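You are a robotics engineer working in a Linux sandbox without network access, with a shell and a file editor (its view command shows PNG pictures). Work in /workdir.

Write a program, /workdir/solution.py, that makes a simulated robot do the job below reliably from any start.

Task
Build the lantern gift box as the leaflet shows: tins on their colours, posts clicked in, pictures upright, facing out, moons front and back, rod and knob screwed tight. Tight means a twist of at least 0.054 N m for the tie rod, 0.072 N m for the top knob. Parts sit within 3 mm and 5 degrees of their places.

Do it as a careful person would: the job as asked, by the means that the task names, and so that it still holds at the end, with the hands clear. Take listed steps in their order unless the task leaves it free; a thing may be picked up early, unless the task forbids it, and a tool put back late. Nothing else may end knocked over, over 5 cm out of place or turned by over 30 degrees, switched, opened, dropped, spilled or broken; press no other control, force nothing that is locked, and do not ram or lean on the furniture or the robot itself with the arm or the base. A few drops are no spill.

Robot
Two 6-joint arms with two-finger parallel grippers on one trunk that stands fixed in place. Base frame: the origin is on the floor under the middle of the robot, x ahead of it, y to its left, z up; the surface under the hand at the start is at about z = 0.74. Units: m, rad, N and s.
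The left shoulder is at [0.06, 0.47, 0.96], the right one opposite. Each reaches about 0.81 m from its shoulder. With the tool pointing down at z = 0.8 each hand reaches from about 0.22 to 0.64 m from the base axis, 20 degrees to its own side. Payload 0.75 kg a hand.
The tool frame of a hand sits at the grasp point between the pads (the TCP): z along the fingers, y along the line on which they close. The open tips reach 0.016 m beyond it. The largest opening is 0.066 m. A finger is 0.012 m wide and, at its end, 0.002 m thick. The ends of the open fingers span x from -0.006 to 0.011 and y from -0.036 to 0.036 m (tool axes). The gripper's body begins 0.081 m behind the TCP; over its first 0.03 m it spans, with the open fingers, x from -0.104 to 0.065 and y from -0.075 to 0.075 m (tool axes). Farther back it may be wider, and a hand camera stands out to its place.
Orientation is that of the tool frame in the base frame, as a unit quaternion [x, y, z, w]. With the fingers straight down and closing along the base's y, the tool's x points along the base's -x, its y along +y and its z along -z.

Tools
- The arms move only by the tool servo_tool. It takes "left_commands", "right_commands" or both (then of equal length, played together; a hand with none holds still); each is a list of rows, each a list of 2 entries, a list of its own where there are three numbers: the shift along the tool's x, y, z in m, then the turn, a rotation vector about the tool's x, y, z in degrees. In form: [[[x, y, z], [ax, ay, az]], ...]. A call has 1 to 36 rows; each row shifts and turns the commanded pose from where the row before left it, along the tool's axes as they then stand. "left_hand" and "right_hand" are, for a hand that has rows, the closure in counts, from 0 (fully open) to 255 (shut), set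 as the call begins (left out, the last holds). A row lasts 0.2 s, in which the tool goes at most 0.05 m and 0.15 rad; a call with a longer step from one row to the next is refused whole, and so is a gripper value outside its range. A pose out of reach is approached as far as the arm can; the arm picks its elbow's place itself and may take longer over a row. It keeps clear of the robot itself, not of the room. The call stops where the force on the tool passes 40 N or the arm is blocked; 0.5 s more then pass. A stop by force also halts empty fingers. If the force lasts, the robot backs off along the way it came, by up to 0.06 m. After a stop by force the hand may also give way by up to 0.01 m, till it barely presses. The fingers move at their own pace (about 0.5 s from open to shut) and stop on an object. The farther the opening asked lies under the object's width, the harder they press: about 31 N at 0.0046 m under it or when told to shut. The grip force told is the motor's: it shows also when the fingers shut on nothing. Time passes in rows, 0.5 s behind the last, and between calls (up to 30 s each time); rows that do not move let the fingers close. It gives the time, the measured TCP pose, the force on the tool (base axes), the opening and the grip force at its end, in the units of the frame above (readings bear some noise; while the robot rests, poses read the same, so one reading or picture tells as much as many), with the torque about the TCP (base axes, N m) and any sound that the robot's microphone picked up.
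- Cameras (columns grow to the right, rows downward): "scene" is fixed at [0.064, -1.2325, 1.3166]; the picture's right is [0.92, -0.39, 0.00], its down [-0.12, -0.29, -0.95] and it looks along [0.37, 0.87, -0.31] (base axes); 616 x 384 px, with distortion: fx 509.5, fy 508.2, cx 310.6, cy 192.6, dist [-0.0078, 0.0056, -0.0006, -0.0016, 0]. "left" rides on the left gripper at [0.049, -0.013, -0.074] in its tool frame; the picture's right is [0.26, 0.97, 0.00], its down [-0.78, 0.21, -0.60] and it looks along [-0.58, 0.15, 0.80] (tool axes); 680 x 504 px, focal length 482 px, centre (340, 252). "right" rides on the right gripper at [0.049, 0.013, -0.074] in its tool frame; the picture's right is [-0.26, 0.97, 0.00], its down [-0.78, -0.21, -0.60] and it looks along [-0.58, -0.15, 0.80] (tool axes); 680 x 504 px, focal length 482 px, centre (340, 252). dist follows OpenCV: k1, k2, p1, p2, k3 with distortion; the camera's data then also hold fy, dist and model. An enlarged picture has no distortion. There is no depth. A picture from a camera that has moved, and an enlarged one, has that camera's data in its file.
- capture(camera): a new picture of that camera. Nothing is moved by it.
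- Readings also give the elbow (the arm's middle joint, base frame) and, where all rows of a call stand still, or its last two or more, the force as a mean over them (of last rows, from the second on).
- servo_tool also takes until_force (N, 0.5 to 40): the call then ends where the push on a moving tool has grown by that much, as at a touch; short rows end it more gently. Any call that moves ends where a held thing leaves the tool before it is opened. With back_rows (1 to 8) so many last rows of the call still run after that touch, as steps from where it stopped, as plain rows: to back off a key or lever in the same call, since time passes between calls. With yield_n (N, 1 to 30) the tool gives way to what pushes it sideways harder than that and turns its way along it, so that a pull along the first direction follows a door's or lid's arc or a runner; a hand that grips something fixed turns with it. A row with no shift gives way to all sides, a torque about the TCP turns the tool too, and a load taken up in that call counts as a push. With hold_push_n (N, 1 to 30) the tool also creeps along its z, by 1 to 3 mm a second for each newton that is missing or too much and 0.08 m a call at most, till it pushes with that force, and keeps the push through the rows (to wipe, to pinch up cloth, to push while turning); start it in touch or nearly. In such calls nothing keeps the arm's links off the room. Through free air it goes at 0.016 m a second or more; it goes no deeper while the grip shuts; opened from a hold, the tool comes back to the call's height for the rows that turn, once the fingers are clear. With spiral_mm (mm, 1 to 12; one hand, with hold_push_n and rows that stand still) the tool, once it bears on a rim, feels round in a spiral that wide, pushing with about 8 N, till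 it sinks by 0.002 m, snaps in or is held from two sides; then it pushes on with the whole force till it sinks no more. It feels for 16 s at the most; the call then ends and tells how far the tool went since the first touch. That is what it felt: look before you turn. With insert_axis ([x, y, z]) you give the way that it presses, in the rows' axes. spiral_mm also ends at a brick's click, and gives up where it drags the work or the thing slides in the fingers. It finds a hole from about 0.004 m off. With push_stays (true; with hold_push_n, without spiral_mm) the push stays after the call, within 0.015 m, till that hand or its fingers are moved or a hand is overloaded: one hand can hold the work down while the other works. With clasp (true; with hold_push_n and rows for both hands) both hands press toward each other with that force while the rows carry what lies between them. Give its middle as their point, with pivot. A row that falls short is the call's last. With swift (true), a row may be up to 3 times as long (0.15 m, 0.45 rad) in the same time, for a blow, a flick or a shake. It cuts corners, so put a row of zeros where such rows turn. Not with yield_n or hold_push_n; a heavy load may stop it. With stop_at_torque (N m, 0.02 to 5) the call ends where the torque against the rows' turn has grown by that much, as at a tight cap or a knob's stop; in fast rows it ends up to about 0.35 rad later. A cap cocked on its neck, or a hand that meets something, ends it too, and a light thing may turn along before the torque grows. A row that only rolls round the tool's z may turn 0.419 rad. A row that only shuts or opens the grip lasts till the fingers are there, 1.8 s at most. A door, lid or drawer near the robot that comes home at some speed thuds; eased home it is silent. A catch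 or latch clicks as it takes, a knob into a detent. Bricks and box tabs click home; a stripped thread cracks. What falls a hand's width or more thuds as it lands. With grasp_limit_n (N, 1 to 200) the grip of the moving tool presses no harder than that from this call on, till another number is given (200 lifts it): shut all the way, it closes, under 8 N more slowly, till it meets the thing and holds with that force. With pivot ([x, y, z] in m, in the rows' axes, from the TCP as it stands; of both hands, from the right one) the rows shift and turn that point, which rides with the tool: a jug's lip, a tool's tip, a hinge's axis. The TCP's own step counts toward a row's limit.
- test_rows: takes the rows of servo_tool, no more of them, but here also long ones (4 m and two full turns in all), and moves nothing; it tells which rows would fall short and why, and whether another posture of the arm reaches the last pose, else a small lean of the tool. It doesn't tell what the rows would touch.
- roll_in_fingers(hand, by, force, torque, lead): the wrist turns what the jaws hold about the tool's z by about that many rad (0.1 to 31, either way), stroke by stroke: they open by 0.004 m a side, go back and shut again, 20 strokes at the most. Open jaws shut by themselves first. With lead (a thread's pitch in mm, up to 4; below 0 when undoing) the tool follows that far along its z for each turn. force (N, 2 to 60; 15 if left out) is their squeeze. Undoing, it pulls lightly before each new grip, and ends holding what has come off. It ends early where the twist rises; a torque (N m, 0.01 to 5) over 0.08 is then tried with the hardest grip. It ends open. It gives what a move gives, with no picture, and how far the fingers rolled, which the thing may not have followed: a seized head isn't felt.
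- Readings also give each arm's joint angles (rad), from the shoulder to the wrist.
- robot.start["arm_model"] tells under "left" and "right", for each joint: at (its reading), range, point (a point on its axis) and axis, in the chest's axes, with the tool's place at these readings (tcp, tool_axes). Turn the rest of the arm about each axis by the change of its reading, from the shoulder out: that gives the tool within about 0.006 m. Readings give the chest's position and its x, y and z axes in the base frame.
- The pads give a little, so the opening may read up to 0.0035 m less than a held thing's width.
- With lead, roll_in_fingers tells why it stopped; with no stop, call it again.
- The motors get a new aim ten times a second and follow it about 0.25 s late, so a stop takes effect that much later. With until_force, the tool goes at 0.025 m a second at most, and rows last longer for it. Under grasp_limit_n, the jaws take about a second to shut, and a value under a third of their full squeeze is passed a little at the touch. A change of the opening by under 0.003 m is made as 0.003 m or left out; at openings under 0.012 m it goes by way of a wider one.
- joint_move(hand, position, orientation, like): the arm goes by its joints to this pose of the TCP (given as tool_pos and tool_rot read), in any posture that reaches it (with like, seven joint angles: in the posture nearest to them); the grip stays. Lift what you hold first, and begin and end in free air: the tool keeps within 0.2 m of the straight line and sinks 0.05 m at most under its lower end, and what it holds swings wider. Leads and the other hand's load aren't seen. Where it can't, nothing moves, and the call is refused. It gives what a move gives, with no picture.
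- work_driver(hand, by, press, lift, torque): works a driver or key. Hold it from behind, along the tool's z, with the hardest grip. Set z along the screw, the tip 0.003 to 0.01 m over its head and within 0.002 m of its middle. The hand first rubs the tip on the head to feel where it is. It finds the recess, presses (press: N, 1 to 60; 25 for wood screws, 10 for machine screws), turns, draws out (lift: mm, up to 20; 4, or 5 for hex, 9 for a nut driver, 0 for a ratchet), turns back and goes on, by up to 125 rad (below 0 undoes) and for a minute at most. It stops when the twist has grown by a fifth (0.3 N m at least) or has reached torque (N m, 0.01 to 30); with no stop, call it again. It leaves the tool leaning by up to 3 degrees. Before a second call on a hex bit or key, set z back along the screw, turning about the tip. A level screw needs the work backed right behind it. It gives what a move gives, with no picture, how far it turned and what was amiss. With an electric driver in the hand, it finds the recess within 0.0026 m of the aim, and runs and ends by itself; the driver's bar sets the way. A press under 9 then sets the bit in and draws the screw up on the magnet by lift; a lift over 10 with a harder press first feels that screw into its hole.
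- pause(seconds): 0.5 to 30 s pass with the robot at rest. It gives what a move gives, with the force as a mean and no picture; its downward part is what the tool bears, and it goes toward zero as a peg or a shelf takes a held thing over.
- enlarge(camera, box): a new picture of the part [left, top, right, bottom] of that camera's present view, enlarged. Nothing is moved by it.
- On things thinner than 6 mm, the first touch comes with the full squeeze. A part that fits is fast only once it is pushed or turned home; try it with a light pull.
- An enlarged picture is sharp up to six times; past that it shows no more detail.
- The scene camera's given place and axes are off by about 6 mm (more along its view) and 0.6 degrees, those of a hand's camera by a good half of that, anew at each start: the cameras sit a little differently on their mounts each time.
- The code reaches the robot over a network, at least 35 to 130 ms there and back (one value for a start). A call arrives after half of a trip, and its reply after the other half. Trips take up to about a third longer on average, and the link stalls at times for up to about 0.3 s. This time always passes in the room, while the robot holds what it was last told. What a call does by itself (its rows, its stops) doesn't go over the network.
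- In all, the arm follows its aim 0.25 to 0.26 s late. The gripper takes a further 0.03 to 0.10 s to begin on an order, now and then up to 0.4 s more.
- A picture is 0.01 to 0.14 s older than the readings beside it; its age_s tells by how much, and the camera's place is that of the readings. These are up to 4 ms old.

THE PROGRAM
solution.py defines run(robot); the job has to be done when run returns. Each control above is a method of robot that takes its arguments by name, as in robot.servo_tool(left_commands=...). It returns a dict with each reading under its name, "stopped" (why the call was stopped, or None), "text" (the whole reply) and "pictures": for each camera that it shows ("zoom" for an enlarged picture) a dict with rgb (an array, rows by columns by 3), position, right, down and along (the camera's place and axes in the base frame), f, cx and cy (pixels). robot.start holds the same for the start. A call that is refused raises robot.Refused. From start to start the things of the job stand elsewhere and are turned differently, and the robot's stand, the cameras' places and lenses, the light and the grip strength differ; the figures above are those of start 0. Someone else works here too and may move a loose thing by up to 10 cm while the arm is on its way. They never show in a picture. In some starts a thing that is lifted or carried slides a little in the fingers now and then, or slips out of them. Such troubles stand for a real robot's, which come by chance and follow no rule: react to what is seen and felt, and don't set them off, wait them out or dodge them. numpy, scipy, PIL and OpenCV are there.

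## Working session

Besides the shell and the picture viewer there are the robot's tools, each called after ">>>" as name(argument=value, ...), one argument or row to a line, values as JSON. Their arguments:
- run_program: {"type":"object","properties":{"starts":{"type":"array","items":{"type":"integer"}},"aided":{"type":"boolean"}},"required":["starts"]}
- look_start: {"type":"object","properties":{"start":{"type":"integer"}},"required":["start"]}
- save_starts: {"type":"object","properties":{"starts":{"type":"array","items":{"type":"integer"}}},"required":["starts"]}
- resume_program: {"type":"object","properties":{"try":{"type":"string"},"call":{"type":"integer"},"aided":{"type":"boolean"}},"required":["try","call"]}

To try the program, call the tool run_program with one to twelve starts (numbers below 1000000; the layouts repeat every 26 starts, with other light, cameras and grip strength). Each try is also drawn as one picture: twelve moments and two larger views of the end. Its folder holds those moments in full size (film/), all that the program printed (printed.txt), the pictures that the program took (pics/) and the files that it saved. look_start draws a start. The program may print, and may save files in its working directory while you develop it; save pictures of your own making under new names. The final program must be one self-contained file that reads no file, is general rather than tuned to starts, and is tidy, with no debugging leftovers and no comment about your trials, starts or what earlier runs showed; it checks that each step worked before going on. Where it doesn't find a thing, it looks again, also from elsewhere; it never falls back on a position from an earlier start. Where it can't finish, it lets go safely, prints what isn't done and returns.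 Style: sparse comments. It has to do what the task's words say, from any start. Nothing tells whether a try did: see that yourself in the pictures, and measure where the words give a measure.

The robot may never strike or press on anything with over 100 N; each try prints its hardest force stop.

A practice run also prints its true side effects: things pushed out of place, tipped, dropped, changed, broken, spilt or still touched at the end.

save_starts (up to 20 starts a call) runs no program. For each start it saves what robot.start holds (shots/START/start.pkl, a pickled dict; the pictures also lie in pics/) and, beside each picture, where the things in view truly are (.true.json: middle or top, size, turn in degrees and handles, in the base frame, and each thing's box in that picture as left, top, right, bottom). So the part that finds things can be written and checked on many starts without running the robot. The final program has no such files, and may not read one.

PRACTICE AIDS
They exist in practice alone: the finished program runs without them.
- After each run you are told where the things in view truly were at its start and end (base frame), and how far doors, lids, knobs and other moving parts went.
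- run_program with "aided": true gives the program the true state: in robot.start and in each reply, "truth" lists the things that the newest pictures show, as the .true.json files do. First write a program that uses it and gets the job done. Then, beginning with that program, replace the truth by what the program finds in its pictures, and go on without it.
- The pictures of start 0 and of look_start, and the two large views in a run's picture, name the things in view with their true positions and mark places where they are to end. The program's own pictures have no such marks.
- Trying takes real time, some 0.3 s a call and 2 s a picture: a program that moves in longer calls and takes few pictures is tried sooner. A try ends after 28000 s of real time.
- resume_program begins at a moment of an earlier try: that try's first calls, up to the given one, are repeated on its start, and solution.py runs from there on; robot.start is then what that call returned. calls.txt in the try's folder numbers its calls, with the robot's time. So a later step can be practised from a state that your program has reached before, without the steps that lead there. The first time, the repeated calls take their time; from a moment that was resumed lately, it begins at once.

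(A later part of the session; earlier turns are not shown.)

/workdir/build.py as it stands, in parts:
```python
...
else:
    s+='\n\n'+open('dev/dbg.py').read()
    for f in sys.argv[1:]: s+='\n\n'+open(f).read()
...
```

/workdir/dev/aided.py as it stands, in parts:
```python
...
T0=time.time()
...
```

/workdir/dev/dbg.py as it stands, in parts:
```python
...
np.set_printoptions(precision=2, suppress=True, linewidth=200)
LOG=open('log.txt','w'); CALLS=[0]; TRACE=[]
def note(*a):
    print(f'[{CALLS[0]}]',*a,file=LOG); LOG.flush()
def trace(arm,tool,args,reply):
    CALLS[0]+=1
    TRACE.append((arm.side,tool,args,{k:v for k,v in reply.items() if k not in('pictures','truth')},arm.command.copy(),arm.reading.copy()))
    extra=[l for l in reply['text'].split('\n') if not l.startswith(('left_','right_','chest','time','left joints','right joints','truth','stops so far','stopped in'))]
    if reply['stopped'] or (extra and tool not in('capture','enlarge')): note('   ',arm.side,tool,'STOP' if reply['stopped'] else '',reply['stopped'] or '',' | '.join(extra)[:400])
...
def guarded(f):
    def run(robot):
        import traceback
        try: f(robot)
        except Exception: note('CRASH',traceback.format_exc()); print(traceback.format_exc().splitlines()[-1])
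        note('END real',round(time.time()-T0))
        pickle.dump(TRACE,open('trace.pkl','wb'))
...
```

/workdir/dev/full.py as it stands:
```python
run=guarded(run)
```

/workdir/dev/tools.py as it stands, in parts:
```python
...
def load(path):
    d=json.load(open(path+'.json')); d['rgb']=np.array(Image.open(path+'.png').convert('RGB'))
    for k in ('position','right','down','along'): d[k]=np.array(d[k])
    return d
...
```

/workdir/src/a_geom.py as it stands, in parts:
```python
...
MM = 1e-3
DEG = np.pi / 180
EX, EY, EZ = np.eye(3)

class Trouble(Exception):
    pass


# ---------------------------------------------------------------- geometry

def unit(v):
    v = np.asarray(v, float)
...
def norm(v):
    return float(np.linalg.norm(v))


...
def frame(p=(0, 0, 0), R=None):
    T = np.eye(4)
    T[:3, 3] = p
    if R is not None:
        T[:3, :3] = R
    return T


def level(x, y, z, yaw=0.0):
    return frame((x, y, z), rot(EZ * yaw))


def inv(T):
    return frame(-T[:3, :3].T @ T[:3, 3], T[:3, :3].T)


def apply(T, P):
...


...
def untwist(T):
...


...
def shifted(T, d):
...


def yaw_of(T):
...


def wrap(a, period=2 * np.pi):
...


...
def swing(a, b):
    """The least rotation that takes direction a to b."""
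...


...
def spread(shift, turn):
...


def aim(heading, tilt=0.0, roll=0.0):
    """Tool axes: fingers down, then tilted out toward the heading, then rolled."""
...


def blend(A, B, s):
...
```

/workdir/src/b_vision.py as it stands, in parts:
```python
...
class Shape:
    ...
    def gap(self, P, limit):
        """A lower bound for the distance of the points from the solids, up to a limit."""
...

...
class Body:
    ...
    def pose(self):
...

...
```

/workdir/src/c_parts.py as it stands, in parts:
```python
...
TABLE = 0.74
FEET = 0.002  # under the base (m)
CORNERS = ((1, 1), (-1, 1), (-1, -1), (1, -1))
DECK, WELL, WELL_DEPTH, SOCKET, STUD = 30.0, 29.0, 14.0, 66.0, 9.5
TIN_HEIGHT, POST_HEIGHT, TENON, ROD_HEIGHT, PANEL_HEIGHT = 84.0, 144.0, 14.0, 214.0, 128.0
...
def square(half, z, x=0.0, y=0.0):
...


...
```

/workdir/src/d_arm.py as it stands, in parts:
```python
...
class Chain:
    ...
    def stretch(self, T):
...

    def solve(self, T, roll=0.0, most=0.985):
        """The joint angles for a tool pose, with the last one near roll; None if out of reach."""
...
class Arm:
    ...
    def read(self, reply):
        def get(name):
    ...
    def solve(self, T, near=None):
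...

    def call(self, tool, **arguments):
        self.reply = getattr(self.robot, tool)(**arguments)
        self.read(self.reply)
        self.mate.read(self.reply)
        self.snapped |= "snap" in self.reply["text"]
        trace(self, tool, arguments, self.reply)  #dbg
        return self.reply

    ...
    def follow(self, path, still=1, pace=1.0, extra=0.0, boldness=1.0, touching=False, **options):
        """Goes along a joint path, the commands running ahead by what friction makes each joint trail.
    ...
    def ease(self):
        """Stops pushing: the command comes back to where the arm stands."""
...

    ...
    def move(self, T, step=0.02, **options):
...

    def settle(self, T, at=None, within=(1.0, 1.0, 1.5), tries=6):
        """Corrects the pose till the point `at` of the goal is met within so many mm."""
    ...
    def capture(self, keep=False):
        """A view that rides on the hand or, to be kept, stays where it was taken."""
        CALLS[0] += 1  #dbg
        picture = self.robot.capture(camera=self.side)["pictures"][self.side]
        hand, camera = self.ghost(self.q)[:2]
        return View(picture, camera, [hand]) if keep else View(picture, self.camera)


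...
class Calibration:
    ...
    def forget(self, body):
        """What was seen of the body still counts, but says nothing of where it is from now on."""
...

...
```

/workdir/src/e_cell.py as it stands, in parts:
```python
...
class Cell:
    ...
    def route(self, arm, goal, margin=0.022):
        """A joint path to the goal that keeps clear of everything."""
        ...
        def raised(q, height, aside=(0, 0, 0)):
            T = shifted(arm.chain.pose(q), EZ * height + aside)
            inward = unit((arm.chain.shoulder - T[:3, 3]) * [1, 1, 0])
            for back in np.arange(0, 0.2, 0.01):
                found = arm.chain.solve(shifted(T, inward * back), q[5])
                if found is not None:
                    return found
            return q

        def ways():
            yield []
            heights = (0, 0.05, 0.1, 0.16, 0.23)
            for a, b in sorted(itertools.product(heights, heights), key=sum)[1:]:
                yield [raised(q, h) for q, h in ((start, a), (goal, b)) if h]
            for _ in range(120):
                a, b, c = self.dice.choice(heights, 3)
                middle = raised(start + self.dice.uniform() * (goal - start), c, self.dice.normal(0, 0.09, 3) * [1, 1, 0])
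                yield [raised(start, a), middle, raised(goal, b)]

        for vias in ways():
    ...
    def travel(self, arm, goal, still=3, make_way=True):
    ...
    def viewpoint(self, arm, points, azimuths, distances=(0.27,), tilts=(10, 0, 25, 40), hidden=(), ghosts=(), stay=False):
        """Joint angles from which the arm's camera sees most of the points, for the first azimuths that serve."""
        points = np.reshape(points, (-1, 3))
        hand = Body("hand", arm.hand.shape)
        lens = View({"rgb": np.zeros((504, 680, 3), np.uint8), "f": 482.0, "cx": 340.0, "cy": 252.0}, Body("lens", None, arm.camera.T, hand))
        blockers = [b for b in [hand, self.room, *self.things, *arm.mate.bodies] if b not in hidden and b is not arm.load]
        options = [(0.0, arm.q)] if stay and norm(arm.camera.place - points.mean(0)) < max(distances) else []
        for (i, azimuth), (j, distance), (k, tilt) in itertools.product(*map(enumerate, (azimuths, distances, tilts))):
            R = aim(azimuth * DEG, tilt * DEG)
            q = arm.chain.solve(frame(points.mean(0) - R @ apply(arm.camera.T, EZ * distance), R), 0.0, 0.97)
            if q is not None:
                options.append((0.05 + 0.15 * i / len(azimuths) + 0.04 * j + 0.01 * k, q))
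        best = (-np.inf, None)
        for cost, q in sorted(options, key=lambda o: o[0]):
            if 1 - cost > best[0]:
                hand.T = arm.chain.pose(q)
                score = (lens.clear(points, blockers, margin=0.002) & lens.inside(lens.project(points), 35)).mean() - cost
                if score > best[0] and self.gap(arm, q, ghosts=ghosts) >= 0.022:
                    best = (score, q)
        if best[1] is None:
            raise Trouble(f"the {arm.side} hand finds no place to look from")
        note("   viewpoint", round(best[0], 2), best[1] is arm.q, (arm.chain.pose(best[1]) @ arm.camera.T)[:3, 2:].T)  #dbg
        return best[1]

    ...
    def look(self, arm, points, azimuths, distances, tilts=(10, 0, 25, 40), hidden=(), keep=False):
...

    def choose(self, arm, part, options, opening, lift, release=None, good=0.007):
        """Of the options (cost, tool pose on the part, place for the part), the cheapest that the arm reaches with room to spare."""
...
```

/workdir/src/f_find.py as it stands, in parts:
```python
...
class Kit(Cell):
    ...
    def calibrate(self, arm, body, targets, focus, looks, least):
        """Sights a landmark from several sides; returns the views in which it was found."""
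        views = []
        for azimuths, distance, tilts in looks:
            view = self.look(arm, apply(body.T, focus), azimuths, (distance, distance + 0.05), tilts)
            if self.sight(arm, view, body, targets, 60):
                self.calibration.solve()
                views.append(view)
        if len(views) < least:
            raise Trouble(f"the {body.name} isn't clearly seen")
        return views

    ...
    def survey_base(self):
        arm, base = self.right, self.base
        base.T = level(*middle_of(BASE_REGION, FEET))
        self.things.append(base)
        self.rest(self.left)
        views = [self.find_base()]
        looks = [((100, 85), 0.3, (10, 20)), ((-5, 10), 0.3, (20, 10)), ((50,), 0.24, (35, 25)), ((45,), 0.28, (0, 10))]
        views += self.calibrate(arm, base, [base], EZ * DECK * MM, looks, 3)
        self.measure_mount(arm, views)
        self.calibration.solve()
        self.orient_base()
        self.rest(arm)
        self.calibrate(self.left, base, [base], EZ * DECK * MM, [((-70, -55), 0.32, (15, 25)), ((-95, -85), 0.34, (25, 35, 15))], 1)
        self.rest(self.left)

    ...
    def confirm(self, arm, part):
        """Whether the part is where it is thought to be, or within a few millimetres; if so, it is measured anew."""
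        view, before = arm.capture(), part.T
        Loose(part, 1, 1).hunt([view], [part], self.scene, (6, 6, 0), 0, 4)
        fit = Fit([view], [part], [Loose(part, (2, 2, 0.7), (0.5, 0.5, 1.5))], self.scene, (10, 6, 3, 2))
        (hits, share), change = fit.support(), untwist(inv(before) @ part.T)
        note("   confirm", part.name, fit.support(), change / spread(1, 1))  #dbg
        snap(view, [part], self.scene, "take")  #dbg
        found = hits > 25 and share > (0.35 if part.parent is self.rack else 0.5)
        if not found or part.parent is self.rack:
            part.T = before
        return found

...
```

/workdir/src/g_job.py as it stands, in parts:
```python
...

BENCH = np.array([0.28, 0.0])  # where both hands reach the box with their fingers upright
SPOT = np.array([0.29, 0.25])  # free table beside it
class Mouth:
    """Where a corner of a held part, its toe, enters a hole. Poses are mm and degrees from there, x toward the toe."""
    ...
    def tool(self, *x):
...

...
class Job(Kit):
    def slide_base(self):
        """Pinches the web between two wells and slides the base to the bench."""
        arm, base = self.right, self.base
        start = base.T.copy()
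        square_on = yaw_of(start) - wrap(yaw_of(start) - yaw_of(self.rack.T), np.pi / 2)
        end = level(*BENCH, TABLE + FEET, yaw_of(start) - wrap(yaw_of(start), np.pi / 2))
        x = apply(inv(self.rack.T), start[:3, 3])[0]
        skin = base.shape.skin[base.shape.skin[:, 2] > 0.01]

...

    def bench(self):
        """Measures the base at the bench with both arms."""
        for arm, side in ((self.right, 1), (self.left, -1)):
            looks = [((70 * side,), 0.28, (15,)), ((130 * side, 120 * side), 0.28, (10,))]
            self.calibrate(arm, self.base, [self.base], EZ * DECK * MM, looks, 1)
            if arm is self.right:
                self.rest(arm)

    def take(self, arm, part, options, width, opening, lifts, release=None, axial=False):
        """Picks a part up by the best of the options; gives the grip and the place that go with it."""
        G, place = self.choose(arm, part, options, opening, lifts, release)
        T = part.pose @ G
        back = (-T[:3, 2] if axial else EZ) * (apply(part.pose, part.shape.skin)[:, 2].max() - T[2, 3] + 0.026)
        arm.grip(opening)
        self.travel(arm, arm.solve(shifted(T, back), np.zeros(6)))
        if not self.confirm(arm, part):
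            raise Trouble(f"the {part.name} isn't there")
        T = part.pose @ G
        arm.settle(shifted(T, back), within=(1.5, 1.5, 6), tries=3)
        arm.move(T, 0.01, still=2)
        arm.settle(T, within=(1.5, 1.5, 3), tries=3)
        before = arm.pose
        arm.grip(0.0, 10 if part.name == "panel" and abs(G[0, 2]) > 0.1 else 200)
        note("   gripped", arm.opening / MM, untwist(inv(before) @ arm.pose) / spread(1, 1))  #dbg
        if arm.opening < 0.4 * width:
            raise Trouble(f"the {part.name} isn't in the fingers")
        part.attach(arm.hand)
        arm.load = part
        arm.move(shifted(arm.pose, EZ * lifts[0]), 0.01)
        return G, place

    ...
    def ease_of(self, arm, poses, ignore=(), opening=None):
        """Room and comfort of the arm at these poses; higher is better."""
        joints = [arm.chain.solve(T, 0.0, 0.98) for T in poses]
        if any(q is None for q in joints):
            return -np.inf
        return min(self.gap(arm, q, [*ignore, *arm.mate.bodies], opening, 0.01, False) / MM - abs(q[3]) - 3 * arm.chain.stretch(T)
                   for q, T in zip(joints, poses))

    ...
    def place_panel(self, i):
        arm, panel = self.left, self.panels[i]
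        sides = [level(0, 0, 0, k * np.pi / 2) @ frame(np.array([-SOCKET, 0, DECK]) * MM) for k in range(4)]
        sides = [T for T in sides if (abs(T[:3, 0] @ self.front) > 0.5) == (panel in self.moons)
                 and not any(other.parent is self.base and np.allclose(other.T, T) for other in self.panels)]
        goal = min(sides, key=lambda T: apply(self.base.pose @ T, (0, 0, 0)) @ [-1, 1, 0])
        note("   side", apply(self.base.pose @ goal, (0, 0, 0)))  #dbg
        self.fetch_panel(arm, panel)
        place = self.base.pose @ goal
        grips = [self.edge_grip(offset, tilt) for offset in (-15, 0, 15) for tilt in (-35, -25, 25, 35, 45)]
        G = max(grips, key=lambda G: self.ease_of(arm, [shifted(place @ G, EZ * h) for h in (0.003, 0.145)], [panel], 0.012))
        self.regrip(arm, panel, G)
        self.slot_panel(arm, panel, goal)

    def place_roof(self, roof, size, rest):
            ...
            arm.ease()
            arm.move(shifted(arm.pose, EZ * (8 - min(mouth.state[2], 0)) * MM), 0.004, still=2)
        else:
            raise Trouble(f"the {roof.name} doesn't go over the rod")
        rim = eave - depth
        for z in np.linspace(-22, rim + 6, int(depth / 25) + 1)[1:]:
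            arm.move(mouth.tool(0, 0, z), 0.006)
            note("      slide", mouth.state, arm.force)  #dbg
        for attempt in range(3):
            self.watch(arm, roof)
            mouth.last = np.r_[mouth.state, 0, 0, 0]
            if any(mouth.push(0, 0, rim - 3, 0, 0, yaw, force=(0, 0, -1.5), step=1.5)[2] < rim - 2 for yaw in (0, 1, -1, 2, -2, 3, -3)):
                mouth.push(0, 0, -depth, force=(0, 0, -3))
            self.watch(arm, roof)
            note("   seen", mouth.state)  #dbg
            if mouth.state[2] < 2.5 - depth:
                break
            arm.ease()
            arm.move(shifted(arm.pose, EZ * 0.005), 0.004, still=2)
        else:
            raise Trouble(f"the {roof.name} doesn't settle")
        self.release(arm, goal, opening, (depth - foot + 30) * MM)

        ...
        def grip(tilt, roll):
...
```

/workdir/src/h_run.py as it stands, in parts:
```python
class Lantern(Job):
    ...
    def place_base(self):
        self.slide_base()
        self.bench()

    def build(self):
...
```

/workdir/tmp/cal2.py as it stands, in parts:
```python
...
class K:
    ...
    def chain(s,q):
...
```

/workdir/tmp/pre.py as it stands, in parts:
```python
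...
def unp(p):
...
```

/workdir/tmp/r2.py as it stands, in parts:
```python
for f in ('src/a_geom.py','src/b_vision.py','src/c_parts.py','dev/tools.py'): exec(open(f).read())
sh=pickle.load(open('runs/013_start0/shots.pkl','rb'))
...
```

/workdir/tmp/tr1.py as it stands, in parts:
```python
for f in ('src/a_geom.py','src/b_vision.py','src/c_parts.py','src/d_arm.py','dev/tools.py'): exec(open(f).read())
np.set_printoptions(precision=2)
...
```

View /workdir/runs/044_start29/film.png

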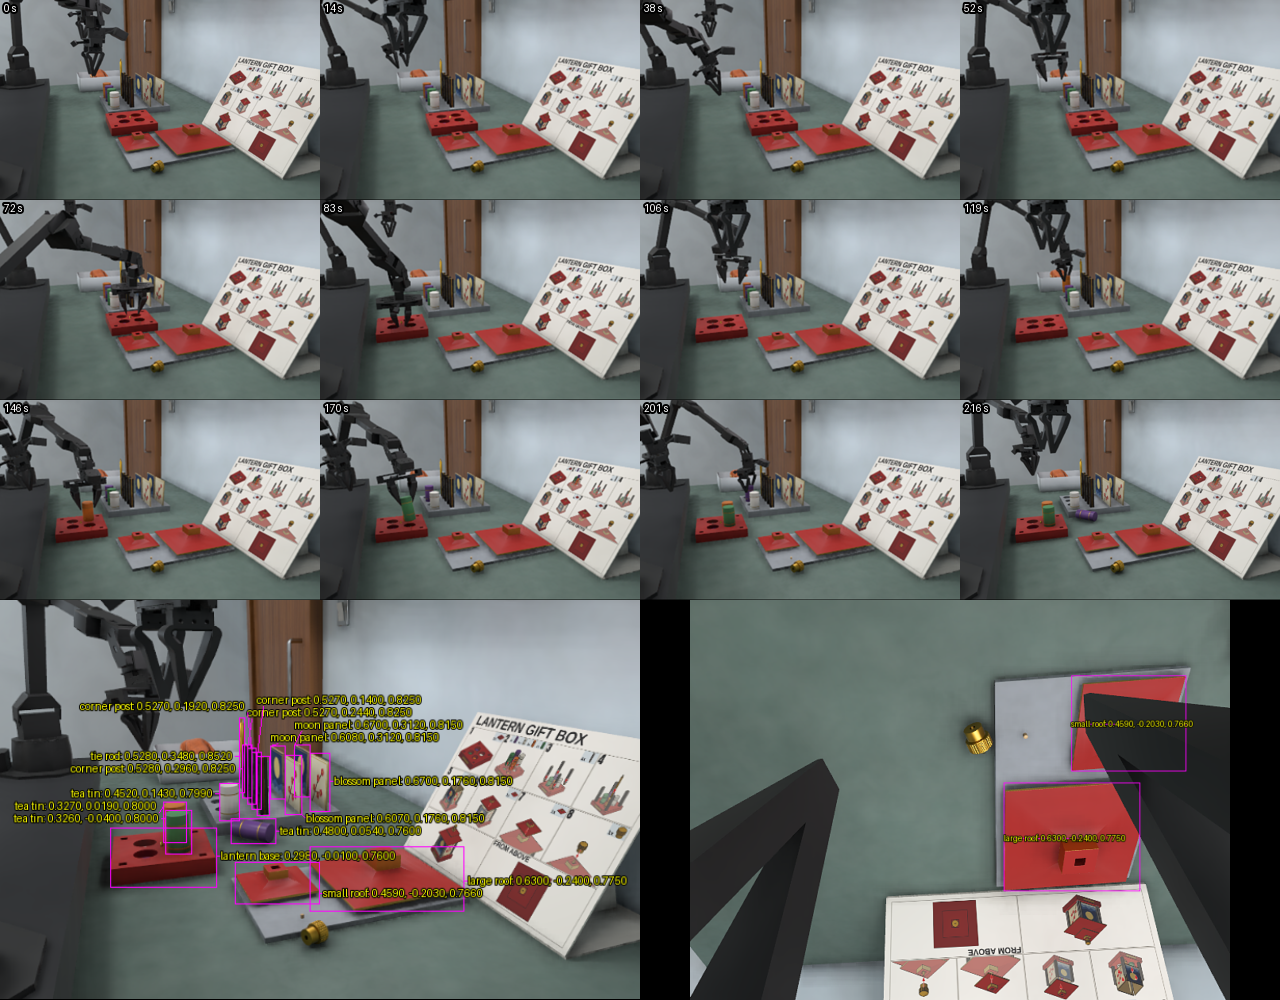

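```bash
cd /workdir; cat tmp/pre.py; python - <<'E'
import pickle,numpy as np
np.set_printoptions(precision=3,suppress=True)
T=pickle.load(open('runs/044_start29/trace.pkl','rb'))
for t in T[-5:]:
    r=t[3]; print(t[0],len(t[2].get(t[0]+'_commands',[])),r['time'],r['left_tool_pos'],r['left_opening'],r['left_grasp_force'],r['left_wrist_force'],r['stopped'])
print(T[-1][3]['text'])
E
cat > tmp/d32.py <<'E'
exec(open('tmp/pre.py').read())
import pickle
job=unp('044_start32/step7.pkl')
T=pickle.load(open('runs/044_start32/trace.pkl','rb'))
arm=job.left; post=job.posts[1]
print(job.base.place, job.rack.place)
a, b = sorted(CORNERS, key=lambda c: -apply(job.base.pose, (*c, 0)) @ [0.2, 1, 0])[1]
goal = frame(np.array([a * SOCKET, b * SOCKET, DECK - TENON]) * MM)
grips = [(tilt + h / 3, frame(EZ * h * MM, aim(heading * DEG, tilt * DEG))) for heading in (-90, 0, 90) for tilt in (0, 5, 12, 20, 28) for h in (90, 110, 125)]
places = [job.base.pose @ goal @ level(0, 0, 0, k * np.pi / 2) for k in range(4)]
G,place=job.choose(arm,post,[(*grip, place) for grip in grips for place in places],0.034,(0.045,0.08))
for x in job.arms: x.read(T[-1][3])
post.parent=arm.hand; post.T=inv(G); arm.load=post
goal=inv(job.base.pose)@place
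print(place[:3,3],(place@G)[:3,:3])
for toe in square(5.9,0):
    m=Mouth(arm,post,job.base,goal,toe,TENON)
    q=arm.chain.solve(m.tool(-4.5,0,15,0,15))
    print(m.pose[:3,0],job.ease_of(arm,[m.tool(-4.5, 0, 25, 0, 15), m.tool(0, 0, 0, 0, 15)],[job.base]), None if q is None else (job.gap(arm,q),[(o.name,round(job.gap(arm,q,[x for x in job.scene if x is not o]),4)) for o in job.scene if job.gap(arm,q,[x for x in job.scene if x is not o])<.015],q))
print(job.gap(arm,arm.q),arm.q,[(o.name,round(job.gap(arm,arm.q,[x for x in job.scene if x is not o]),4)) for o in job.scene])
E
python tmp/d32.py
```

```text
import runpy,sys,os
os.chdir('/workdir/tmp')
g=runpy.run_path('/workdir/solution.py'); globals().update(g)
import builtins; builtins.CLASSES=g
def unp(p):
    class U(pickle.Unpickler):
        def persistent_load(s,p): return None
    return U(open('/workdir/runs/'+p,'rb')).load()[1]
left 3 200.7 [0.4508, 0.2767, 0.8295] 0.0562 0.1 [0.9, -0.5, 1.6] None
left 3 202.0 [0.4508, 0.2768, 0.8294] 0.0384 33.2 [-0.4, -0.8, 4.5] None
left 5 203.6 [0.4486, 0.2796, 0.8662] 0.0384 32.9 [0.1, -0.1, -4.6] None
right 14 207.2 [0.4493, 0.2795, 0.867] 0.0384 32.8 [0.7, -0.2, -3.6] None
left 29 215.7 [0.2883, 0.0844, 0.949] 0.0 25.7 [0.2, -0.8, -0.5] stopped in row 17 (left hand): the held thing left the tool; the commanded pose is now the measured one
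time: 215.7
left_tool_pos: [0.2883, 0.0844, 0.949]
left_tool_rot: [0.297, 0.949, -0.061, 0.091]
left_wrist_force: [0.2, -0.8, -0.5]
left_torque: [0.08, 0.02, -0.02]
left_opening: 0.0
left_grasp_force: 25.7
left_joint angles: [1.051, 0.211, 0.0, 1.688, -0.038, 1.026, 0.461]
left_elbow: [0.12, 0.365, 1.241]
right_tool_pos: [0.3081, -0.3951, 1.0821]
right_tool_rot: [-0.083, 0.996, 0.022, 0.032]
right_wrist_force: [-0.2, 0.7, 0.1]
right_torque: [-0.03, 0.02, -0.01]
right_opening: 0.0661
right_grasp_force: 0.0
right_joint angles: [0.271, -0.375, 0.0, 1.88, 0.031, 1.567, 0.105]
right_elbow: [0.007, -0.4852, 1.2608]
left joints allow a turn about the tool's z of: [3.491, -2.443]
chest position: [-0.0002, 0.0002, 0.9601]
chest axes: [[1.0, 0.0, 0.0], [0.0, 1.0, 0.0], [0.0, 0.0, 1.0]]
heard: thud
stopped in row 17 (left hand): the held thing left the tool; the commanded pose is now the measured oneTraceback (most recent call last):
  File "/workdir/tmp/d32.py", line 4, in <module>
    T=pickle.load(open('runs/044_start32/trace.pkl','rb'))
                  ~~~~^^^^^^^^^^^^^^^^^^^^^^^^^^^^^^^^^^^
FileNotFoundError: [Errno 2] No such file or directory: 'runs/044_start32/trace.pkl'
```

```bash
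cd /workdir; sed -i "s#open('runs/#open('/workdir/runs/#" tmp/d32.py; python tmp/d32.py; ls runs/044_start29/film | head -20
```

```text
[ 0.29 -0.01  0.74] [0.54 0.15 0.74]
[0.22 0.05 0.76] [[ 0.    1.   -0.  ]
 [ 0.98 -0.   -0.21]
 [-0.21 -0.   -0.98]]
00_0s.png
01_14s.png
02_38s.png
03_52s.png
04_72s.png
05_83s.png
06_106s.png
07_119s.png
08_146s.png
09_170s.png
10_201s.png
11_216s.pngTraceback (most recent call last):
  File "/workdir/tmp/d32.py", line 19, in <module>
    print(m.pose[:3,0],job.ease_of(arm,[m.tool(-4.5, 0, 25, 0, 15), m.tool(0, 0, 0, 0, 15)],[job.base]), None if q is None else (job.gap(arm,q),[(o.name,round(job.gap(arm,q,[x for x in job.scene if x is not o]),4)) for o in job.scene if job.gap(arm,q,[x for x in job.scene if x is not o])<.015],q))
                                                                                                                                                                                                                                             ~~~~~~~^^^^^^^^^^^^^^^^^^^^^^^^^^^^^^^^^^^^^^^^^^^^
  File "/workdir/solution.py", line 1007, in gap
    apart = np.linalg.norm(np.maximum(0, np.maximum(lo - middles, middles - hi)), axis=1) - radii
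                                                    ~~~^~~~~~~~~
ValueError: operands could not be broadcast together with shapes (3,) (0,) 
```

```bash
cd /workdir; python - <<'E'
s=open('tmp/d32.py').read()
s=s[:s.index("for toe in")]+'''
def who(q): return [(o.name,round(g,4)) for o in job.things+[job.room] if o is not arm.load for g in [job.gap(arm,q,[x for x in job.scene if x is not o])] if g<.02]
for toe in square(5.9,0):
    m=Mouth(arm,post,job.base,goal,toe,TENON)
    q=arm.chain.solve(m.tool(-4.5,0,15,0,15))
    print(m.pose[:3,0],job.ease_of(arm,[m.tool(-4.5, 0, 25, 0, 15), m.tool(0, 0, 0, 0, 15)],[job.base]), None if q is None else (job.gap(arm,q),who(q),q))
print(job.gap(arm,arm.q),arm.q,who(arm.q))
'''
open('tmp/d32.py','w').write(s)
E
python tmp/d32.py
```

```text
[ 0.29 -0.01  0.74] [0.54 0.15 0.74]
[0.22 0.05 0.76] [[ 0.    1.   -0.  ]
 [ 0.98 -0.   -0.21]
 [-0.21 -0.   -0.98]]
[ 0.71  0.7  -0.  ] 7.486291600735551 (np.float64(0.015170410256081707), [('tin', np.float64(0.0196)), ('base', np.float64(0.0152))], array([ 1.  ,  0.29,  1.89,  0.53,  0.79, -0.9 ]))
[-0.7   0.71  0.  ] 8.132462441985211 (np.float64(0.015128704456898429), [('tin', np.float64(0.0193)), ('base', np.float64(0.0151))], array([ 1.24,  0.17,  2.07, -0.08,  0.47, -0.29]))
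[-0.71 -0.7   0.  ] 7.548193077102352 (np.float64(0.01514078926206855), [('tin', np.float64(0.0196)), ('base', np.float64(0.0151))], array([ 1.31,  0.4 ,  1.65, -0.2 ,  1.03, -0.18]))
[ 0.7  -0.71 -0.  ] 1.0970117801978319 (np.float64(0.00879813914670935), [('tin', np.float64(0.0088)), ('base', np.float64(0.0152))], array([ 1.11,  0.51,  1.47,  0.19,  1.23, -0.52]))
0.020580396325679456 [ 0.61  0.98  0.59  0.16  1.46 -0.93] []
```

```bash
cd /workdir; python - <<'E'
p='src/e_cell.py'; s=open(p).read()
s=s.replace('''            for back in np.arange(0, 0.2, 0.01):
                found = arm.chain.solve(shifted(T, inward * back), q[5])
                if found is not None:
                    return found
            return q
''','''            upright = frame(T[:3, 3], swing(T[:3, 2], -EZ) @ T[:3, :3])
            for back, righted in itertools.product(np.arange(0, 0.2, 0.01), (0, 0.5, 1) if arm.chain.stretch(T) < 0.9 else (0,)):
                found = arm.chain.solve(shifted(blend(T, upright, righted), inward * back), q[5])
                if found is not None:
                    return found
            return q
''')
s=s.replace('''            for _ in range(120):
                a, b, c = self.dice.choice(heights, 3)
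                middle = raised(start + self.dice.uniform() * (goal - start), c, self.dice.normal(0, 0.09, 3) * [1, 1, 0])
                yield [raised(start, a), middle, raised(goal, b)]
''','''            for n in range(240):
                (a, b, c), asides = self.dice.choice(heights, 3), self.dice.normal(0, 0.09, (3, 3)) * [1, 1, 0]
                middle = raised(start + self.dice.uniform() * (goal - start), c, asides[2])
                yield [raised(start, a, asides[0] * a * n / 30), middle, raised(goal, b, asides[1] * b * n / 30)]
''')
s=s.replace('''            raise Trouble(f"the {arm.side} hand finds no place to look from")''','''            raise NoView(f"the {arm.side} hand finds no place to look from")''')
open(p,'w').write(s)

p='src/a_geom.py'; s=open(p).read()
s=s.replace('''class Trouble(Exception):
    pass
''','''class Trouble(Exception):
    pass


class NoView(Trouble):
    pass
''')
open(p,'w').write(s)

p='src/f_find.py'; s=open(p).read()
s=s.replace('''            view = self.look(arm, apply(body.T, focus), azimuths, (distance, distance + 0.05), tilts)
            if self.sight''','''            try:
                view = self.look(arm, apply(body.T, focus), azimuths, (distance, distance + 0.05, distance + 0.12), tilts)
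            except NoView:
                continue
            if self.sight''')
s=s.replace('''[((-70, -55), 0.32, (15, 25)), ((-95, -85), 0.34, (25, 35, 15))], 1)''','''[((-70, -55, -45), 0.32, (15, 25, 35)), ((-95, -85, -60), 0.34, (25, 35, 15, 45))], 1)''')
open(p,'w').write(s)

p='src/g_job.py'; s=open(p).read()
s=s.replace("BENCH = np.array([0.28, 0.0])","BENCH = np.array([0.28, 0.002])")
a=s.index("    def slide_base(self):"); b=s.index("    def bench(self):")
s=s[:a]+'''    def way_to_bench(self):
        """Poses of the base on its way along the rack to the bench."""
        base, start = self.base, self.base.T
        square_on = yaw_of(start) - wrap(yaw_of(start) - yaw_of(self.rack.T), np.pi / 2)
        end = level(*BENCH, TABLE + FEET, yaw_of(start) - wrap(yaw_of(start), np.pi / 2))
        x = apply(inv(self.rack.T), start[:3, 3])[0]
        skin = base.shape.skin[base.shape.skin[:, 2] > 0.01]

        def way(y):
            lane = [level(*apply(self.rack.T, (at, y, 0))[:2], TABLE + FEET, square_on) for at in (x - 0.02, min(x - 0.03, -0.225))]
            stops = [start] + lane * (x > -0.18) + [end]
            return [blend(a, b, s) for a, b in zip(stops, stops[1:])
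                    for s in np.linspace(0, 1, int(norm(untwist(inv(a) @ b) * [1, 1, 1, 0, 0, 0.15]) / 0.012) + 2)[1:]]

        def room(poses):
            return [min(b.shape.gap(apply(inv(b.pose) @ T, skin), 0.03) for b in self.things if b is not base) for T in poses]
        return max((way(y) for y in np.arange(-0.24, -0.3, -0.01)), key=lambda poses: -np.mean(np.exp(-np.array(room(poses)) / 0.005)))

    def slide_base(self):
        """Pinches the web between two wells and slides the base to the bench."""
        arm, base, start, poses = self.right, self.base, self.base.T, self.way_to_bench()
        grips = []
        for tilt, k, side in itertools.product((10, 20, 30, 36), range(4), (-1, 1)):
            G = level(0, 0, 0, k * np.pi / 2) @ frame(np.array([side * WELL - 3, 0, DECK + 5]) * MM, aim(0, tilt * DEG))
            path = [arm.chain.solve(T @ G, 0.0, 0.97) for T in [shifted(start, EZ * 0.04), start] + poses[::4] + poses[-1:]]
            if all(q is not None for q in path):
                grips.append((tilt + 20 * np.abs(path)[:, 3].max() + 3 * side, G, path[0]))
        if not grips:
            raise Trouble("the base is out of reach")
        _, G, above = min(grips, key=lambda g: g[0])
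        arm.grip(0.042)
        self.travel(arm, above)
        if not self.confirm(arm, base):
            raise Missing(base)
        arm.settle(shifted(start @ G, EZ * 0.022), within=(2, 2, 3))
        arm.move(start @ G, 0.005)
        arm.settle(start @ G, within=(2, 2, 1.5))
        arm.grip(0.0)
        note("pinch", arm.opening, arm.force)  #dbg
        path = [arm.q]
        for T in poses:
            path.append(arm.solve(shifted(T @ G, EZ * 0.002), path[-1]))
        stopped = arm.follow(path[1:])
        note("dragged", stopped, arm.force, untwist(inv(poses[-1] @ G) @ arm.pose) / spread(1, 1))  #dbg
        if not stopped:
            arm.settle(frame((*(poses[-1] @ G)[:2, 3], arm.pose[2, 3]), (poses[-1] @ G)[:3, :3]), within=(3, 3, 9), tries=3)
        T = arm.pose @ inv(G)
        self.calibration.forget(base)
        base.T = level(*T[:2, 3], TABLE + FEET, yaw_of(T))
        arm.ease()
        arm.grip(0.036)
        arm.move(shifted(arm.pose, EZ * 0.05))
        arm.grip(0.066)

'''+s[b:]
s=s.replace('''            raise Trouble(f"the {part.name} isn't there")''','''            raise Missing(part)''')
s=s.replace('''opening, 0.01, False) / MM - abs(q[3]) - 3 * arm.chain.stretch(T)
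                   for q''','''opening, 0.01, False) / MM
                   - abs(q[3]) - 3 * arm.chain.stretch(T) - 4 * max(0, 0.7 - q[4]) for q''')
s=s.replace("for offset in (-15, 0, 15) for tilt in (-35, -25, 25, 35, 45)]","for offset in (-15, 0, 15) for tilt in (-35, -25, 25, 35, 45, 52)]")
open(p,'w').write(s)

p='src/a_geom.py'; s=open(p).read()
s=s.replace('''class NoView(Trouble):
    pass
''','''class NoView(Trouble):
    pass


class Missing(Trouble):
    def __init__(self, body):
        super().__init__(f"the {body.name} isn't where it was")
        self.body = body
''')
open(p,'w').write(s)

p='src/f_find.py'; s=open(p).read()
s=s.replace("if not found or part.parent is self.rack:","if not found or part.parent is self.rack or part is self.base:")
open(p,'w').write(s)

p='src/h_run.py'; s=open(p).read()
s=s.replace('''        self.slide_base()
        self.bench()
''','''        for attempt in range(3):
            self.slide_base()
            self.bench()
            note("   bench", self.base.place / MM, yaw_of(self.base.T) / DEG)  #dbg
            if norm(self.base.place[:2] - BENCH) < 0.007:
                return
''')
open(p,'w').write(s)

p='src/d_arm.py'; s=open(p).read()
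s=s.replace('''        self.reply = getattr(self.robot, tool)(**arguments)
''','''        SPENT[0] -= time.time()  #dbg
        self.reply = getattr(self.robot, tool)(**arguments)
        SPENT[0] += time.time()  #dbg
''')
s=s.replace('''        picture = self.robot.capture(camera=self.side)["pictures"][self.side]
''','''        SPENT[1] -= time.time()  #dbg
        picture = self.robot.capture(camera=self.side)["pictures"][self.side]
        SPENT[1] += time.time()  #dbg
''')
open(p,'w').write(s)
p='dev/dbg.py'; s=open(p).read()
s=s.replace("CALLS=[0];","CALLS=[0]; SPENT=[0,0];").replace("note('END real',round(time.time()-T0))","note('END real',round(time.time()-T0),np.round(SPENT),'cpu',round(time.process_time()))")
open(p,'w').write(s)
E
python build.py dev/aided.py dev/full.py; cat >> tmp/d32.py <<'E'
m=Mouth(arm,post,job.base,goal,square(5.9,0)[1],TENON)
import time; t=time.time(); r=job.route(arm,arm.chain.solve(m.tool(-4.5,0,15,0,15))); print(time.time()-t,[arm.chain.pose(b)[:3,3] for a,b in r])
E
python tmp/d32.py | tail -2
cat > tmp/sum.sh <<'E'
#!/bin/bash
# usage: sum.sh RUNNO [tail lines]
for d in /workdir/runs/$1_start*; do b=$(basename $d); echo "== $b"; W=${W:-210} /workdir/tmp/lg.sh $b | grep -E "STOP|thud|crack|bench|RETRY|LOST|END|pressed|reach|Error|Trouble|Missing|NoView|Refused|STEP" | grep -v "raise " | awk '/STEP/{s=$0;next}{if(s){print s;s=""};print}' | tail -${2:-12}; done
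E
chmod +x tmp/sum.sh
```

```text
0.020580396325679456 [ 0.61  0.98  0.59  0.16  1.46 -0.93] []
5.4387969970703125 [array([0.52, 0.09, 0.93]), array([0.34, 0.1 , 1.11]), array([0.17, 0.04, 1.04]), array([0.21, 0.07, 0.88])]
```

>>> run_program(
  starts=[33,34,36,38,43,48],
)

```text
start 33: the program ran to its end; ended at 69 s after 35 calls; force stops 0; side effects: none; picture: runs/045_start33/film.png
truly, at the start (base frame, m): lantern base middle [0.556, -0.121, 0.76], turned -3.0 degrees; tea tin middle [0.451, 0.116, 0.799], turned -87.0 degrees; tea tin middle [0.444, 0.252, 0.799], turned -87.0 degrees; tea tin middle [0.454, 0.048, 0.799], turned -87.0 degrees; tea tin middle [0.447, 0.184, 0.799], turned -87.0 degrees; moon panel middle [0.601, 0.225, 0.815], turned -87.0 degrees; blossom panel middle [0.607, 0.089, 0.815], turned -87.0 degrees; moon panel middle [0.663, 0.228, 0.815], turned -87.0 degrees; blossom panel middle [0.67, 0.092, 0.815], turned -87.0 degrees; large roof middle [0.624, -0.365, 0.775], turned -84.0 degrees; small roof middle [0.451, -0.34, 0.766], turned -84.0 degrees; corner post middle [0.521, 0.205, 0.825], turned -87.0 degrees; corner post middle [0.524, 0.153, 0.825], turned -87.0 degrees; corner post middle [0.526, 0.101, 0.825], turned -87.0 degrees; corner post middle [0.529, 0.049, 0.825], turned -87.0 degrees; tie rod middle [0.519, 0.257, 0.852], turned -87.0 degrees
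truly, at the end (base frame, m): lantern base middle [0.556, -0.121, 0.76], turned -3.0 degrees; tea tin middle [0.451, 0.116, 0.799], turned -87.0 degrees; tea tin middle [0.454, 0.048, 0.799], turned -87.0 degrees; tea tin middle [0.447, 0.184, 0.799], turned -87.0 degrees; moon panel middle [0.601, 0.225, 0.815], turned -87.0 degrees; blossom panel middle [0.607, 0.089, 0.815], turned -87.0 degrees; moon panel middle [0.663, 0.228, 0.815], turned -87.0 degrees; blossom panel middle [0.67, 0.092, 0.815], turned -87.0 degrees; large roof middle [0.624, -0.365, 0.775], turned -84.0 degrees; small roof middle [0.451, -0.34, 0.766], turned -84.0 degrees; corner post middle [0.521, 0.205, 0.825], turned -87.0 degrees; corner post middle [0.524, 0.153, 0.825], turned -87.0 degrees; corner post middle [0.526, 0.101, 0.825], turned -87.0 degrees; corner post middle [0.529, 0.049, 0.825], turned -87.0 degrees; tie rod middle [0.519, 0.257, 0.852], turned -87.0 degrees; top knob middle [0.49, -0.431, 0.763], turned 6.0 degrees
TypeError: can't multiply sequence by non-int of type 'numpy.bool'

start 34: the program ran to its end; ended at 64 s after 35 calls; force stops 0; side effects: none; picture: runs/045_start34/film.png
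truly, at the start (base frame, m): lantern base middle [0.543, -0.003, 0.76], turned -96.0 degrees; tea tin middle [0.449, 0.223, 0.799], turned -92.0 degrees; tea tin middle [0.454, 0.359, 0.799], turned -92.0 degrees; tea tin middle [0.446, 0.155, 0.799], turned -92.0 degrees; tea tin middle [0.451, 0.291, 0.799], turned -92.0 degrees; moon panel middle [0.607, 0.319, 0.815], turned -92.0 degrees; blossom panel middle [0.602, 0.183, 0.815], turned -92.0 degrees; moon panel middle [0.67, 0.316, 0.815], turned -92.0 degrees; blossom panel middle [0.665, 0.181, 0.815], turned -92.0 degrees; large roof middle [0.62, -0.26, 0.775], turned -100.0 degrees; small roof middle [0.46, -0.19, 0.766], turned -100.0 degrees; corner post middle [0.527, 0.306, 0.825], turned -92.0 degrees; corner post middle [0.525, 0.254, 0.825], turned -92.0 degrees; corner post middle [0.523, 0.202, 0.825], turned -92.0 degrees; corner post middle [0.521, 0.15, 0.825], turned -92.0 degrees; tie rod middle [0.529, 0.358, 0.852], turned -92.0 degrees
truly, at the end (base frame, m): lantern base middle [0.543, -0.003, 0.76], turned -96.0 degrees; tea tin middle [0.449, 0.223, 0.799], turned -92.0 degrees; tea tin middle [0.454, 0.359, 0.799], turned -92.0 degrees; tea tin middle [0.446, 0.155, 0.799], turned -92.0 degrees; tea tin middle [0.451, 0.291, 0.799], turned -92.0 degrees; moon panel middle [0.607, 0.319, 0.815], turned -92.0 degrees; blossom panel middle [0.602, 0.183, 0.815], turned -92.0 degrees; moon panel middle [0.67, 0.316, 0.815], turned -92.0 degrees; blossom panel middle [0.665, 0.181, 0.815], turned -92.0 degrees; large roof middle [0.62, -0.26, 0.775], turned -100.0 degrees; small roof middle [0.46, -0.19, 0.766], turned -100.0 degrees; corner post middle [0.527, 0.306, 0.825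], turned -92.0 degrees; corner post middle [0.525, 0.254, 0.825], turned -92.0 degrees; corner post middle [0.523, 0.202, 0.825], turned -92.0 degrees; corner post middle [0.521, 0.15, 0.825], turned -92.0 degrees; tie rod middle [0.529, 0.358, 0.852], turned -92.0 degrees
TypeError: can't multiply sequence by non-int of type 'numpy.bool'

start 36: the program ran to its end; ended at 69 s after 35 calls; force stops 0; side effects: none; picture: runs/045_start36/film.png
truly, at the start (base frame, m): lantern base middle [0.533, 0.001, 0.76], turned 88.0 degrees; tea tin middle [0.455, 0.226, 0.799], turned -90.0 degrees; tea tin middle [0.455, 0.362, 0.799], turned -90.0 degrees; tea tin middle [0.455, 0.158, 0.799], turned -90.0 degrees; tea tin middle [0.455, 0.294, 0.799], turned -90.0 degrees; moon panel middle [0.61, 0.328, 0.815], turned -90.0 degrees; blossom panel middle [0.61, 0.192, 0.815], turned -90.0 degrees; moon panel middle [0.673, 0.328, 0.815], turned -90.0 degrees; blossom panel middle [0.673, 0.192, 0.815], turned -90.0 degrees; large roof middle [0.64, -0.245, 0.775], turned -90.0 degrees; small roof middle [0.428, -0.168, 0.766], turned 96.0 degrees; corner post middle [0.53, 0.312, 0.825], turned -90.0 degrees; corner post middle [0.53, 0.26, 0.825], turned -90.0 degrees; corner post middle [0.53, 0.208, 0.825], turned -90.0 degrees; corner post middle [0.53, 0.156, 0.825], turned -90.0 degrees; tie rod middle [0.53, 0.364, 0.852], turned -90.0 degrees
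truly, at the end (base frame, m): lantern base middle [0.533, 0.001, 0.76], turned 88.0 degrees; tea tin middle [0.455, 0.226, 0.799], turned -90.0 degrees; tea tin middle [0.455, 0.362, 0.799], turned -90.0 degrees; tea tin middle [0.455, 0.158, 0.799], turned -90.0 degrees; tea tin middle [0.455, 0.294, 0.799], turned -90.0 degrees; moon panel middle [0.61, 0.328, 0.815], turned -90.0 degrees; blossom panel middle [0.61, 0.192, 0.815], turned -90.0 degrees; moon panel middle [0.673, 0.328, 0.815], turned -90.0 degrees; blossom panel middle [0.673, 0.192, 0.815], turned -90.0 degrees; large roof middle [0.64, -0.245, 0.775], turned -90.0 degrees; small roof middle [0.428, -0.168, 0.766], turned 96.0 degrees; corner post middle [0.53, 0.312, 0.825], turned -90.0 degrees; corner post middle [0.53, 0.26, 0.825], turned -90.0 degrees; corner post middle [0.53, 0.208, 0.825], turned -90.0 degrees; corner post middle [0.53, 0.156, 0.825], turned -90.0 degrees; tie rod middle [0.53, 0.364, 0.852], turned -90.0 degrees
TypeError: can't multiply sequence by non-int of type 'numpy.bool'

start 38: the program ran to its end; ended at 66 s after 35 calls; force stops 0; side effects: none; picture: runs/045_start38/film.png
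truly, at the start (base frame, m): lantern base middle [0.492, -0.101, 0.76], turned -102.0 degrees; tea tin middle [0.468, 0.124, 0.799], turned -88.0 degrees; tea tin middle [0.462, 0.259, 0.799], turned -88.0 degrees; tea tin middle [0.471, 0.056, 0.799], turned -88.0 degrees; tea tin middle [0.465, 0.191, 0.799], turned -88.0 degrees; moon panel middle [0.619, 0.232, 0.815], turned -88.0 degrees; blossom panel middle [0.625, 0.096, 0.815], turned -88.0 degrees; moon panel middle [0.681, 0.235, 0.815], turned -88.0 degrees; blossom panel middle [0.687, 0.099, 0.815], turned -88.0 degrees; large roof middle [0.593, -0.395, 0.775], turned 89.0 degrees; small roof middle [0.425, -0.298, 0.766], turned 99.0 degrees; corner post middle [0.539, 0.213, 0.825], turned -88.0 degrees; corner post middle [0.542, 0.161, 0.825], turned -88.0 degrees; corner post middle [0.544, 0.109, 0.825], turned -88.0 degrees; corner post middle [0.546, 0.057, 0.825], turned -88.0 degrees; tie rod middle [0.537, 0.265, 0.852], turned -88.0 degrees
truly, at the end (base frame, m): lantern base middle [0.492, -0.101, 0.76], turned -102.0 degrees; tea tin middle [0.468, 0.124, 0.799], turned -88.0 degrees; tea tin middle [0.462, 0.259, 0.799], turned -88.0 degrees; tea tin middle [0.471, 0.056, 0.799], turned -88.0 degrees; tea tin middle [0.465, 0.191, 0.799], turned -88.0 degrees; moon panel middle [0.619, 0.232, 0.815], turned -88.0 degrees; blossom panel middle [0.625, 0.096, 0.815], turned -88.0 degrees; moon panel middle [0.681, 0.235, 0.815], turned -88.0 degrees; blossom panel middle [0.687, 0.099, 0.815], turned -88.0 degrees; large roof middle [0.593, -0.395, 0.775], turned 89.0 degrees; small roof middle [0.425, -0.298, 0.766], turned 99.0 degrees; corner post middle [0.539, 0.213,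 0.825], turned -88.0 degrees; corner post middle [0.542, 0.161, 0.825], turned -88.0 degrees; corner post middle [0.544, 0.109, 0.825], turned -88.0 degrees; corner post middle [0.546, 0.057, 0.825], turned -88.0 degrees; tie rod middle [0.537, 0.265, 0.852], turned -88.0 degrees
TypeError: can't multiply sequence by non-int of type 'numpy.bool'

start 43: the program ran to its end; ended at 73 s after 39 calls; force stops 0; side effects: none; picture: runs/045_start43/film.png
truly, at the start (base frame, m): lantern base middle [0.527, -0.011, 0.76], turned -103.0 degrees; tea tin middle [0.446, 0.222, 0.799], turned -92.0 degrees; tea tin middle [0.451, 0.358, 0.799], turned -92.0 degrees; tea tin middle [0.443, 0.154, 0.799], turned -92.0 degrees; tea tin middle [0.448, 0.29, 0.799], turned -92.0 degrees; moon panel middle [0.605, 0.318, 0.815], turned -92.0 degrees; blossom panel middle [0.599, 0.182, 0.815], turned -92.0 degrees; moon panel middle [0.667, 0.315, 0.815], turned -92.0 degrees; blossom panel middle [0.662, 0.179, 0.815], turned -92.0 degrees; large roof middle [0.64, -0.245, 0.775], turned -90.0 degrees; small roof middle [0.424, -0.194, 0.766], turned 87.0 degrees; corner post middle [0.524, 0.305, 0.825], turned -92.0 degrees; corner post middle [0.522, 0.253, 0.825], turned -92.0 degrees; corner post middle [0.52, 0.201, 0.825], turned -92.0 degrees; corner post middle [0.518, 0.149, 0.825], turned -92.0 degrees; tie rod middle [0.526, 0.357, 0.852], turned -92.0 degrees
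truly, at the end (base frame, m): lantern base middle [0.527, -0.011, 0.76], turned -103.0 degrees; tea tin middle [0.446, 0.222, 0.799], turned -92.0 degrees; tea tin middle [0.451, 0.358, 0.799], turned -92.0 degrees; tea tin middle [0.443, 0.154, 0.799], turned -92.0 degrees; tea tin middle [0.448, 0.29, 0.799], turned -92.0 degrees; moon panel middle [0.605, 0.318, 0.815], turned -92.0 degrees; blossom panel middle [0.599, 0.182, 0.815], turned -92.0 degrees; moon panel middle [0.667, 0.315, 0.815], turned -92.0 degrees; blossom panel middle [0.662, 0.179, 0.815], turned -92.0 degrees; large roof middle [0.64, -0.245, 0.775], turned -90.0 degrees; small roof middle [0.424, -0.194, 0.766], turned 87.0 degrees; corner post middle [0.524, 0.305, 0.825], turned -92.0 degrees; corner post middle [0.522, 0.253, 0.825], turned -92.0 degrees; corner post middle [0.52, 0.201, 0.825], turned -92.0 degrees; corner post middle [0.518, 0.149, 0.825], turned -92.0 degrees; tie rod middle [0.526, 0.357, 0.852], turned -92.0 degrees
TypeError: can't multiply sequence by non-int of type 'numpy.bool'

start 48: the program ran to its end; ended at 68 s after 35 calls; force stops 0; side effects: none; picture: runs/045_start48/film.png
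truly, at the start (base frame, m): lantern base middle [0.572, -0.053, 0.76], turned -93.0 degrees; tea tin middle [0.472, 0.164, 0.799], turned -90.0 degrees; tea tin middle [0.473, 0.3, 0.799], turned -90.0 degrees; tea tin middle [0.471, 0.096, 0.799], turned -90.0 degrees; tea tin middle [0.472, 0.232, 0.799], turned -90.0 degrees; moon panel middle [0.628, 0.265, 0.815], turned -90.0 degrees; blossom panel middle [0.627, 0.129, 0.815], turned -90.0 degrees; moon panel middle [0.69, 0.265, 0.815], turned -90.0 degrees; blossom panel middle [0.69, 0.129, 0.815], turned -90.0 degrees; large roof middle [0.622, -0.364, 0.775], turned -12.0 degrees; small roof middle [0.431, -0.3, 0.766], turned -97.0 degrees; corner post middle [0.548, 0.25, 0.825], turned -90.0 degrees; corner post middle [0.547, 0.198, 0.825], turned -90.0 degrees; corner post middle [0.547, 0.146, 0.825], turned -90.0 degrees; corner post middle [0.546, 0.094, 0.825], turned -90.0 degrees; tie rod middle [0.548, 0.302, 0.852], turned -90.0 degrees
truly, at the end (base frame, m): lantern base middle [0.572, -0.053, 0.76], turned -93.0 degrees; tea tin middle [0.472, 0.164, 0.799], turned -90.0 degrees; tea tin middle [0.473, 0.3, 0.799], turned -90.0 degrees; tea tin middle [0.471, 0.096, 0.799], turned -90.0 degrees; tea tin middle [0.472, 0.232, 0.799], turned -90.0 degrees; moon panel middle [0.628, 0.265, 0.815], turned -90.0 degrees; blossom panel middle [0.627, 0.129, 0.815], turned -90.0 degrees; moon panel middle [0.69, 0.265, 0.815], turned -90.0 degrees; blossom panel middle [0.69, 0.129, 0.815], turned -90.0 degrees; large roof middle [0.622, -0.364, 0.775], turned -12.0 degrees; small roof middle [0.431, -0.3, 0.766], turned -97.0 degrees; corner post middle [0.548, 0.25, 0.825], turned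 -90.0 degrees; corner post middle [0.547, 0.198, 0.825], turned -90.0 degrees; corner post middle [0.547, 0.146, 0.825], turned -90.0 degrees; corner post middle [0.546, 0.094, 0.825], turned -90.0 degrees; tie rod middle [0.548, 0.302, 0.852], turned -90.0 degrees
TypeError: can't multiply sequence by non-int of type 'numpy.bool'
```

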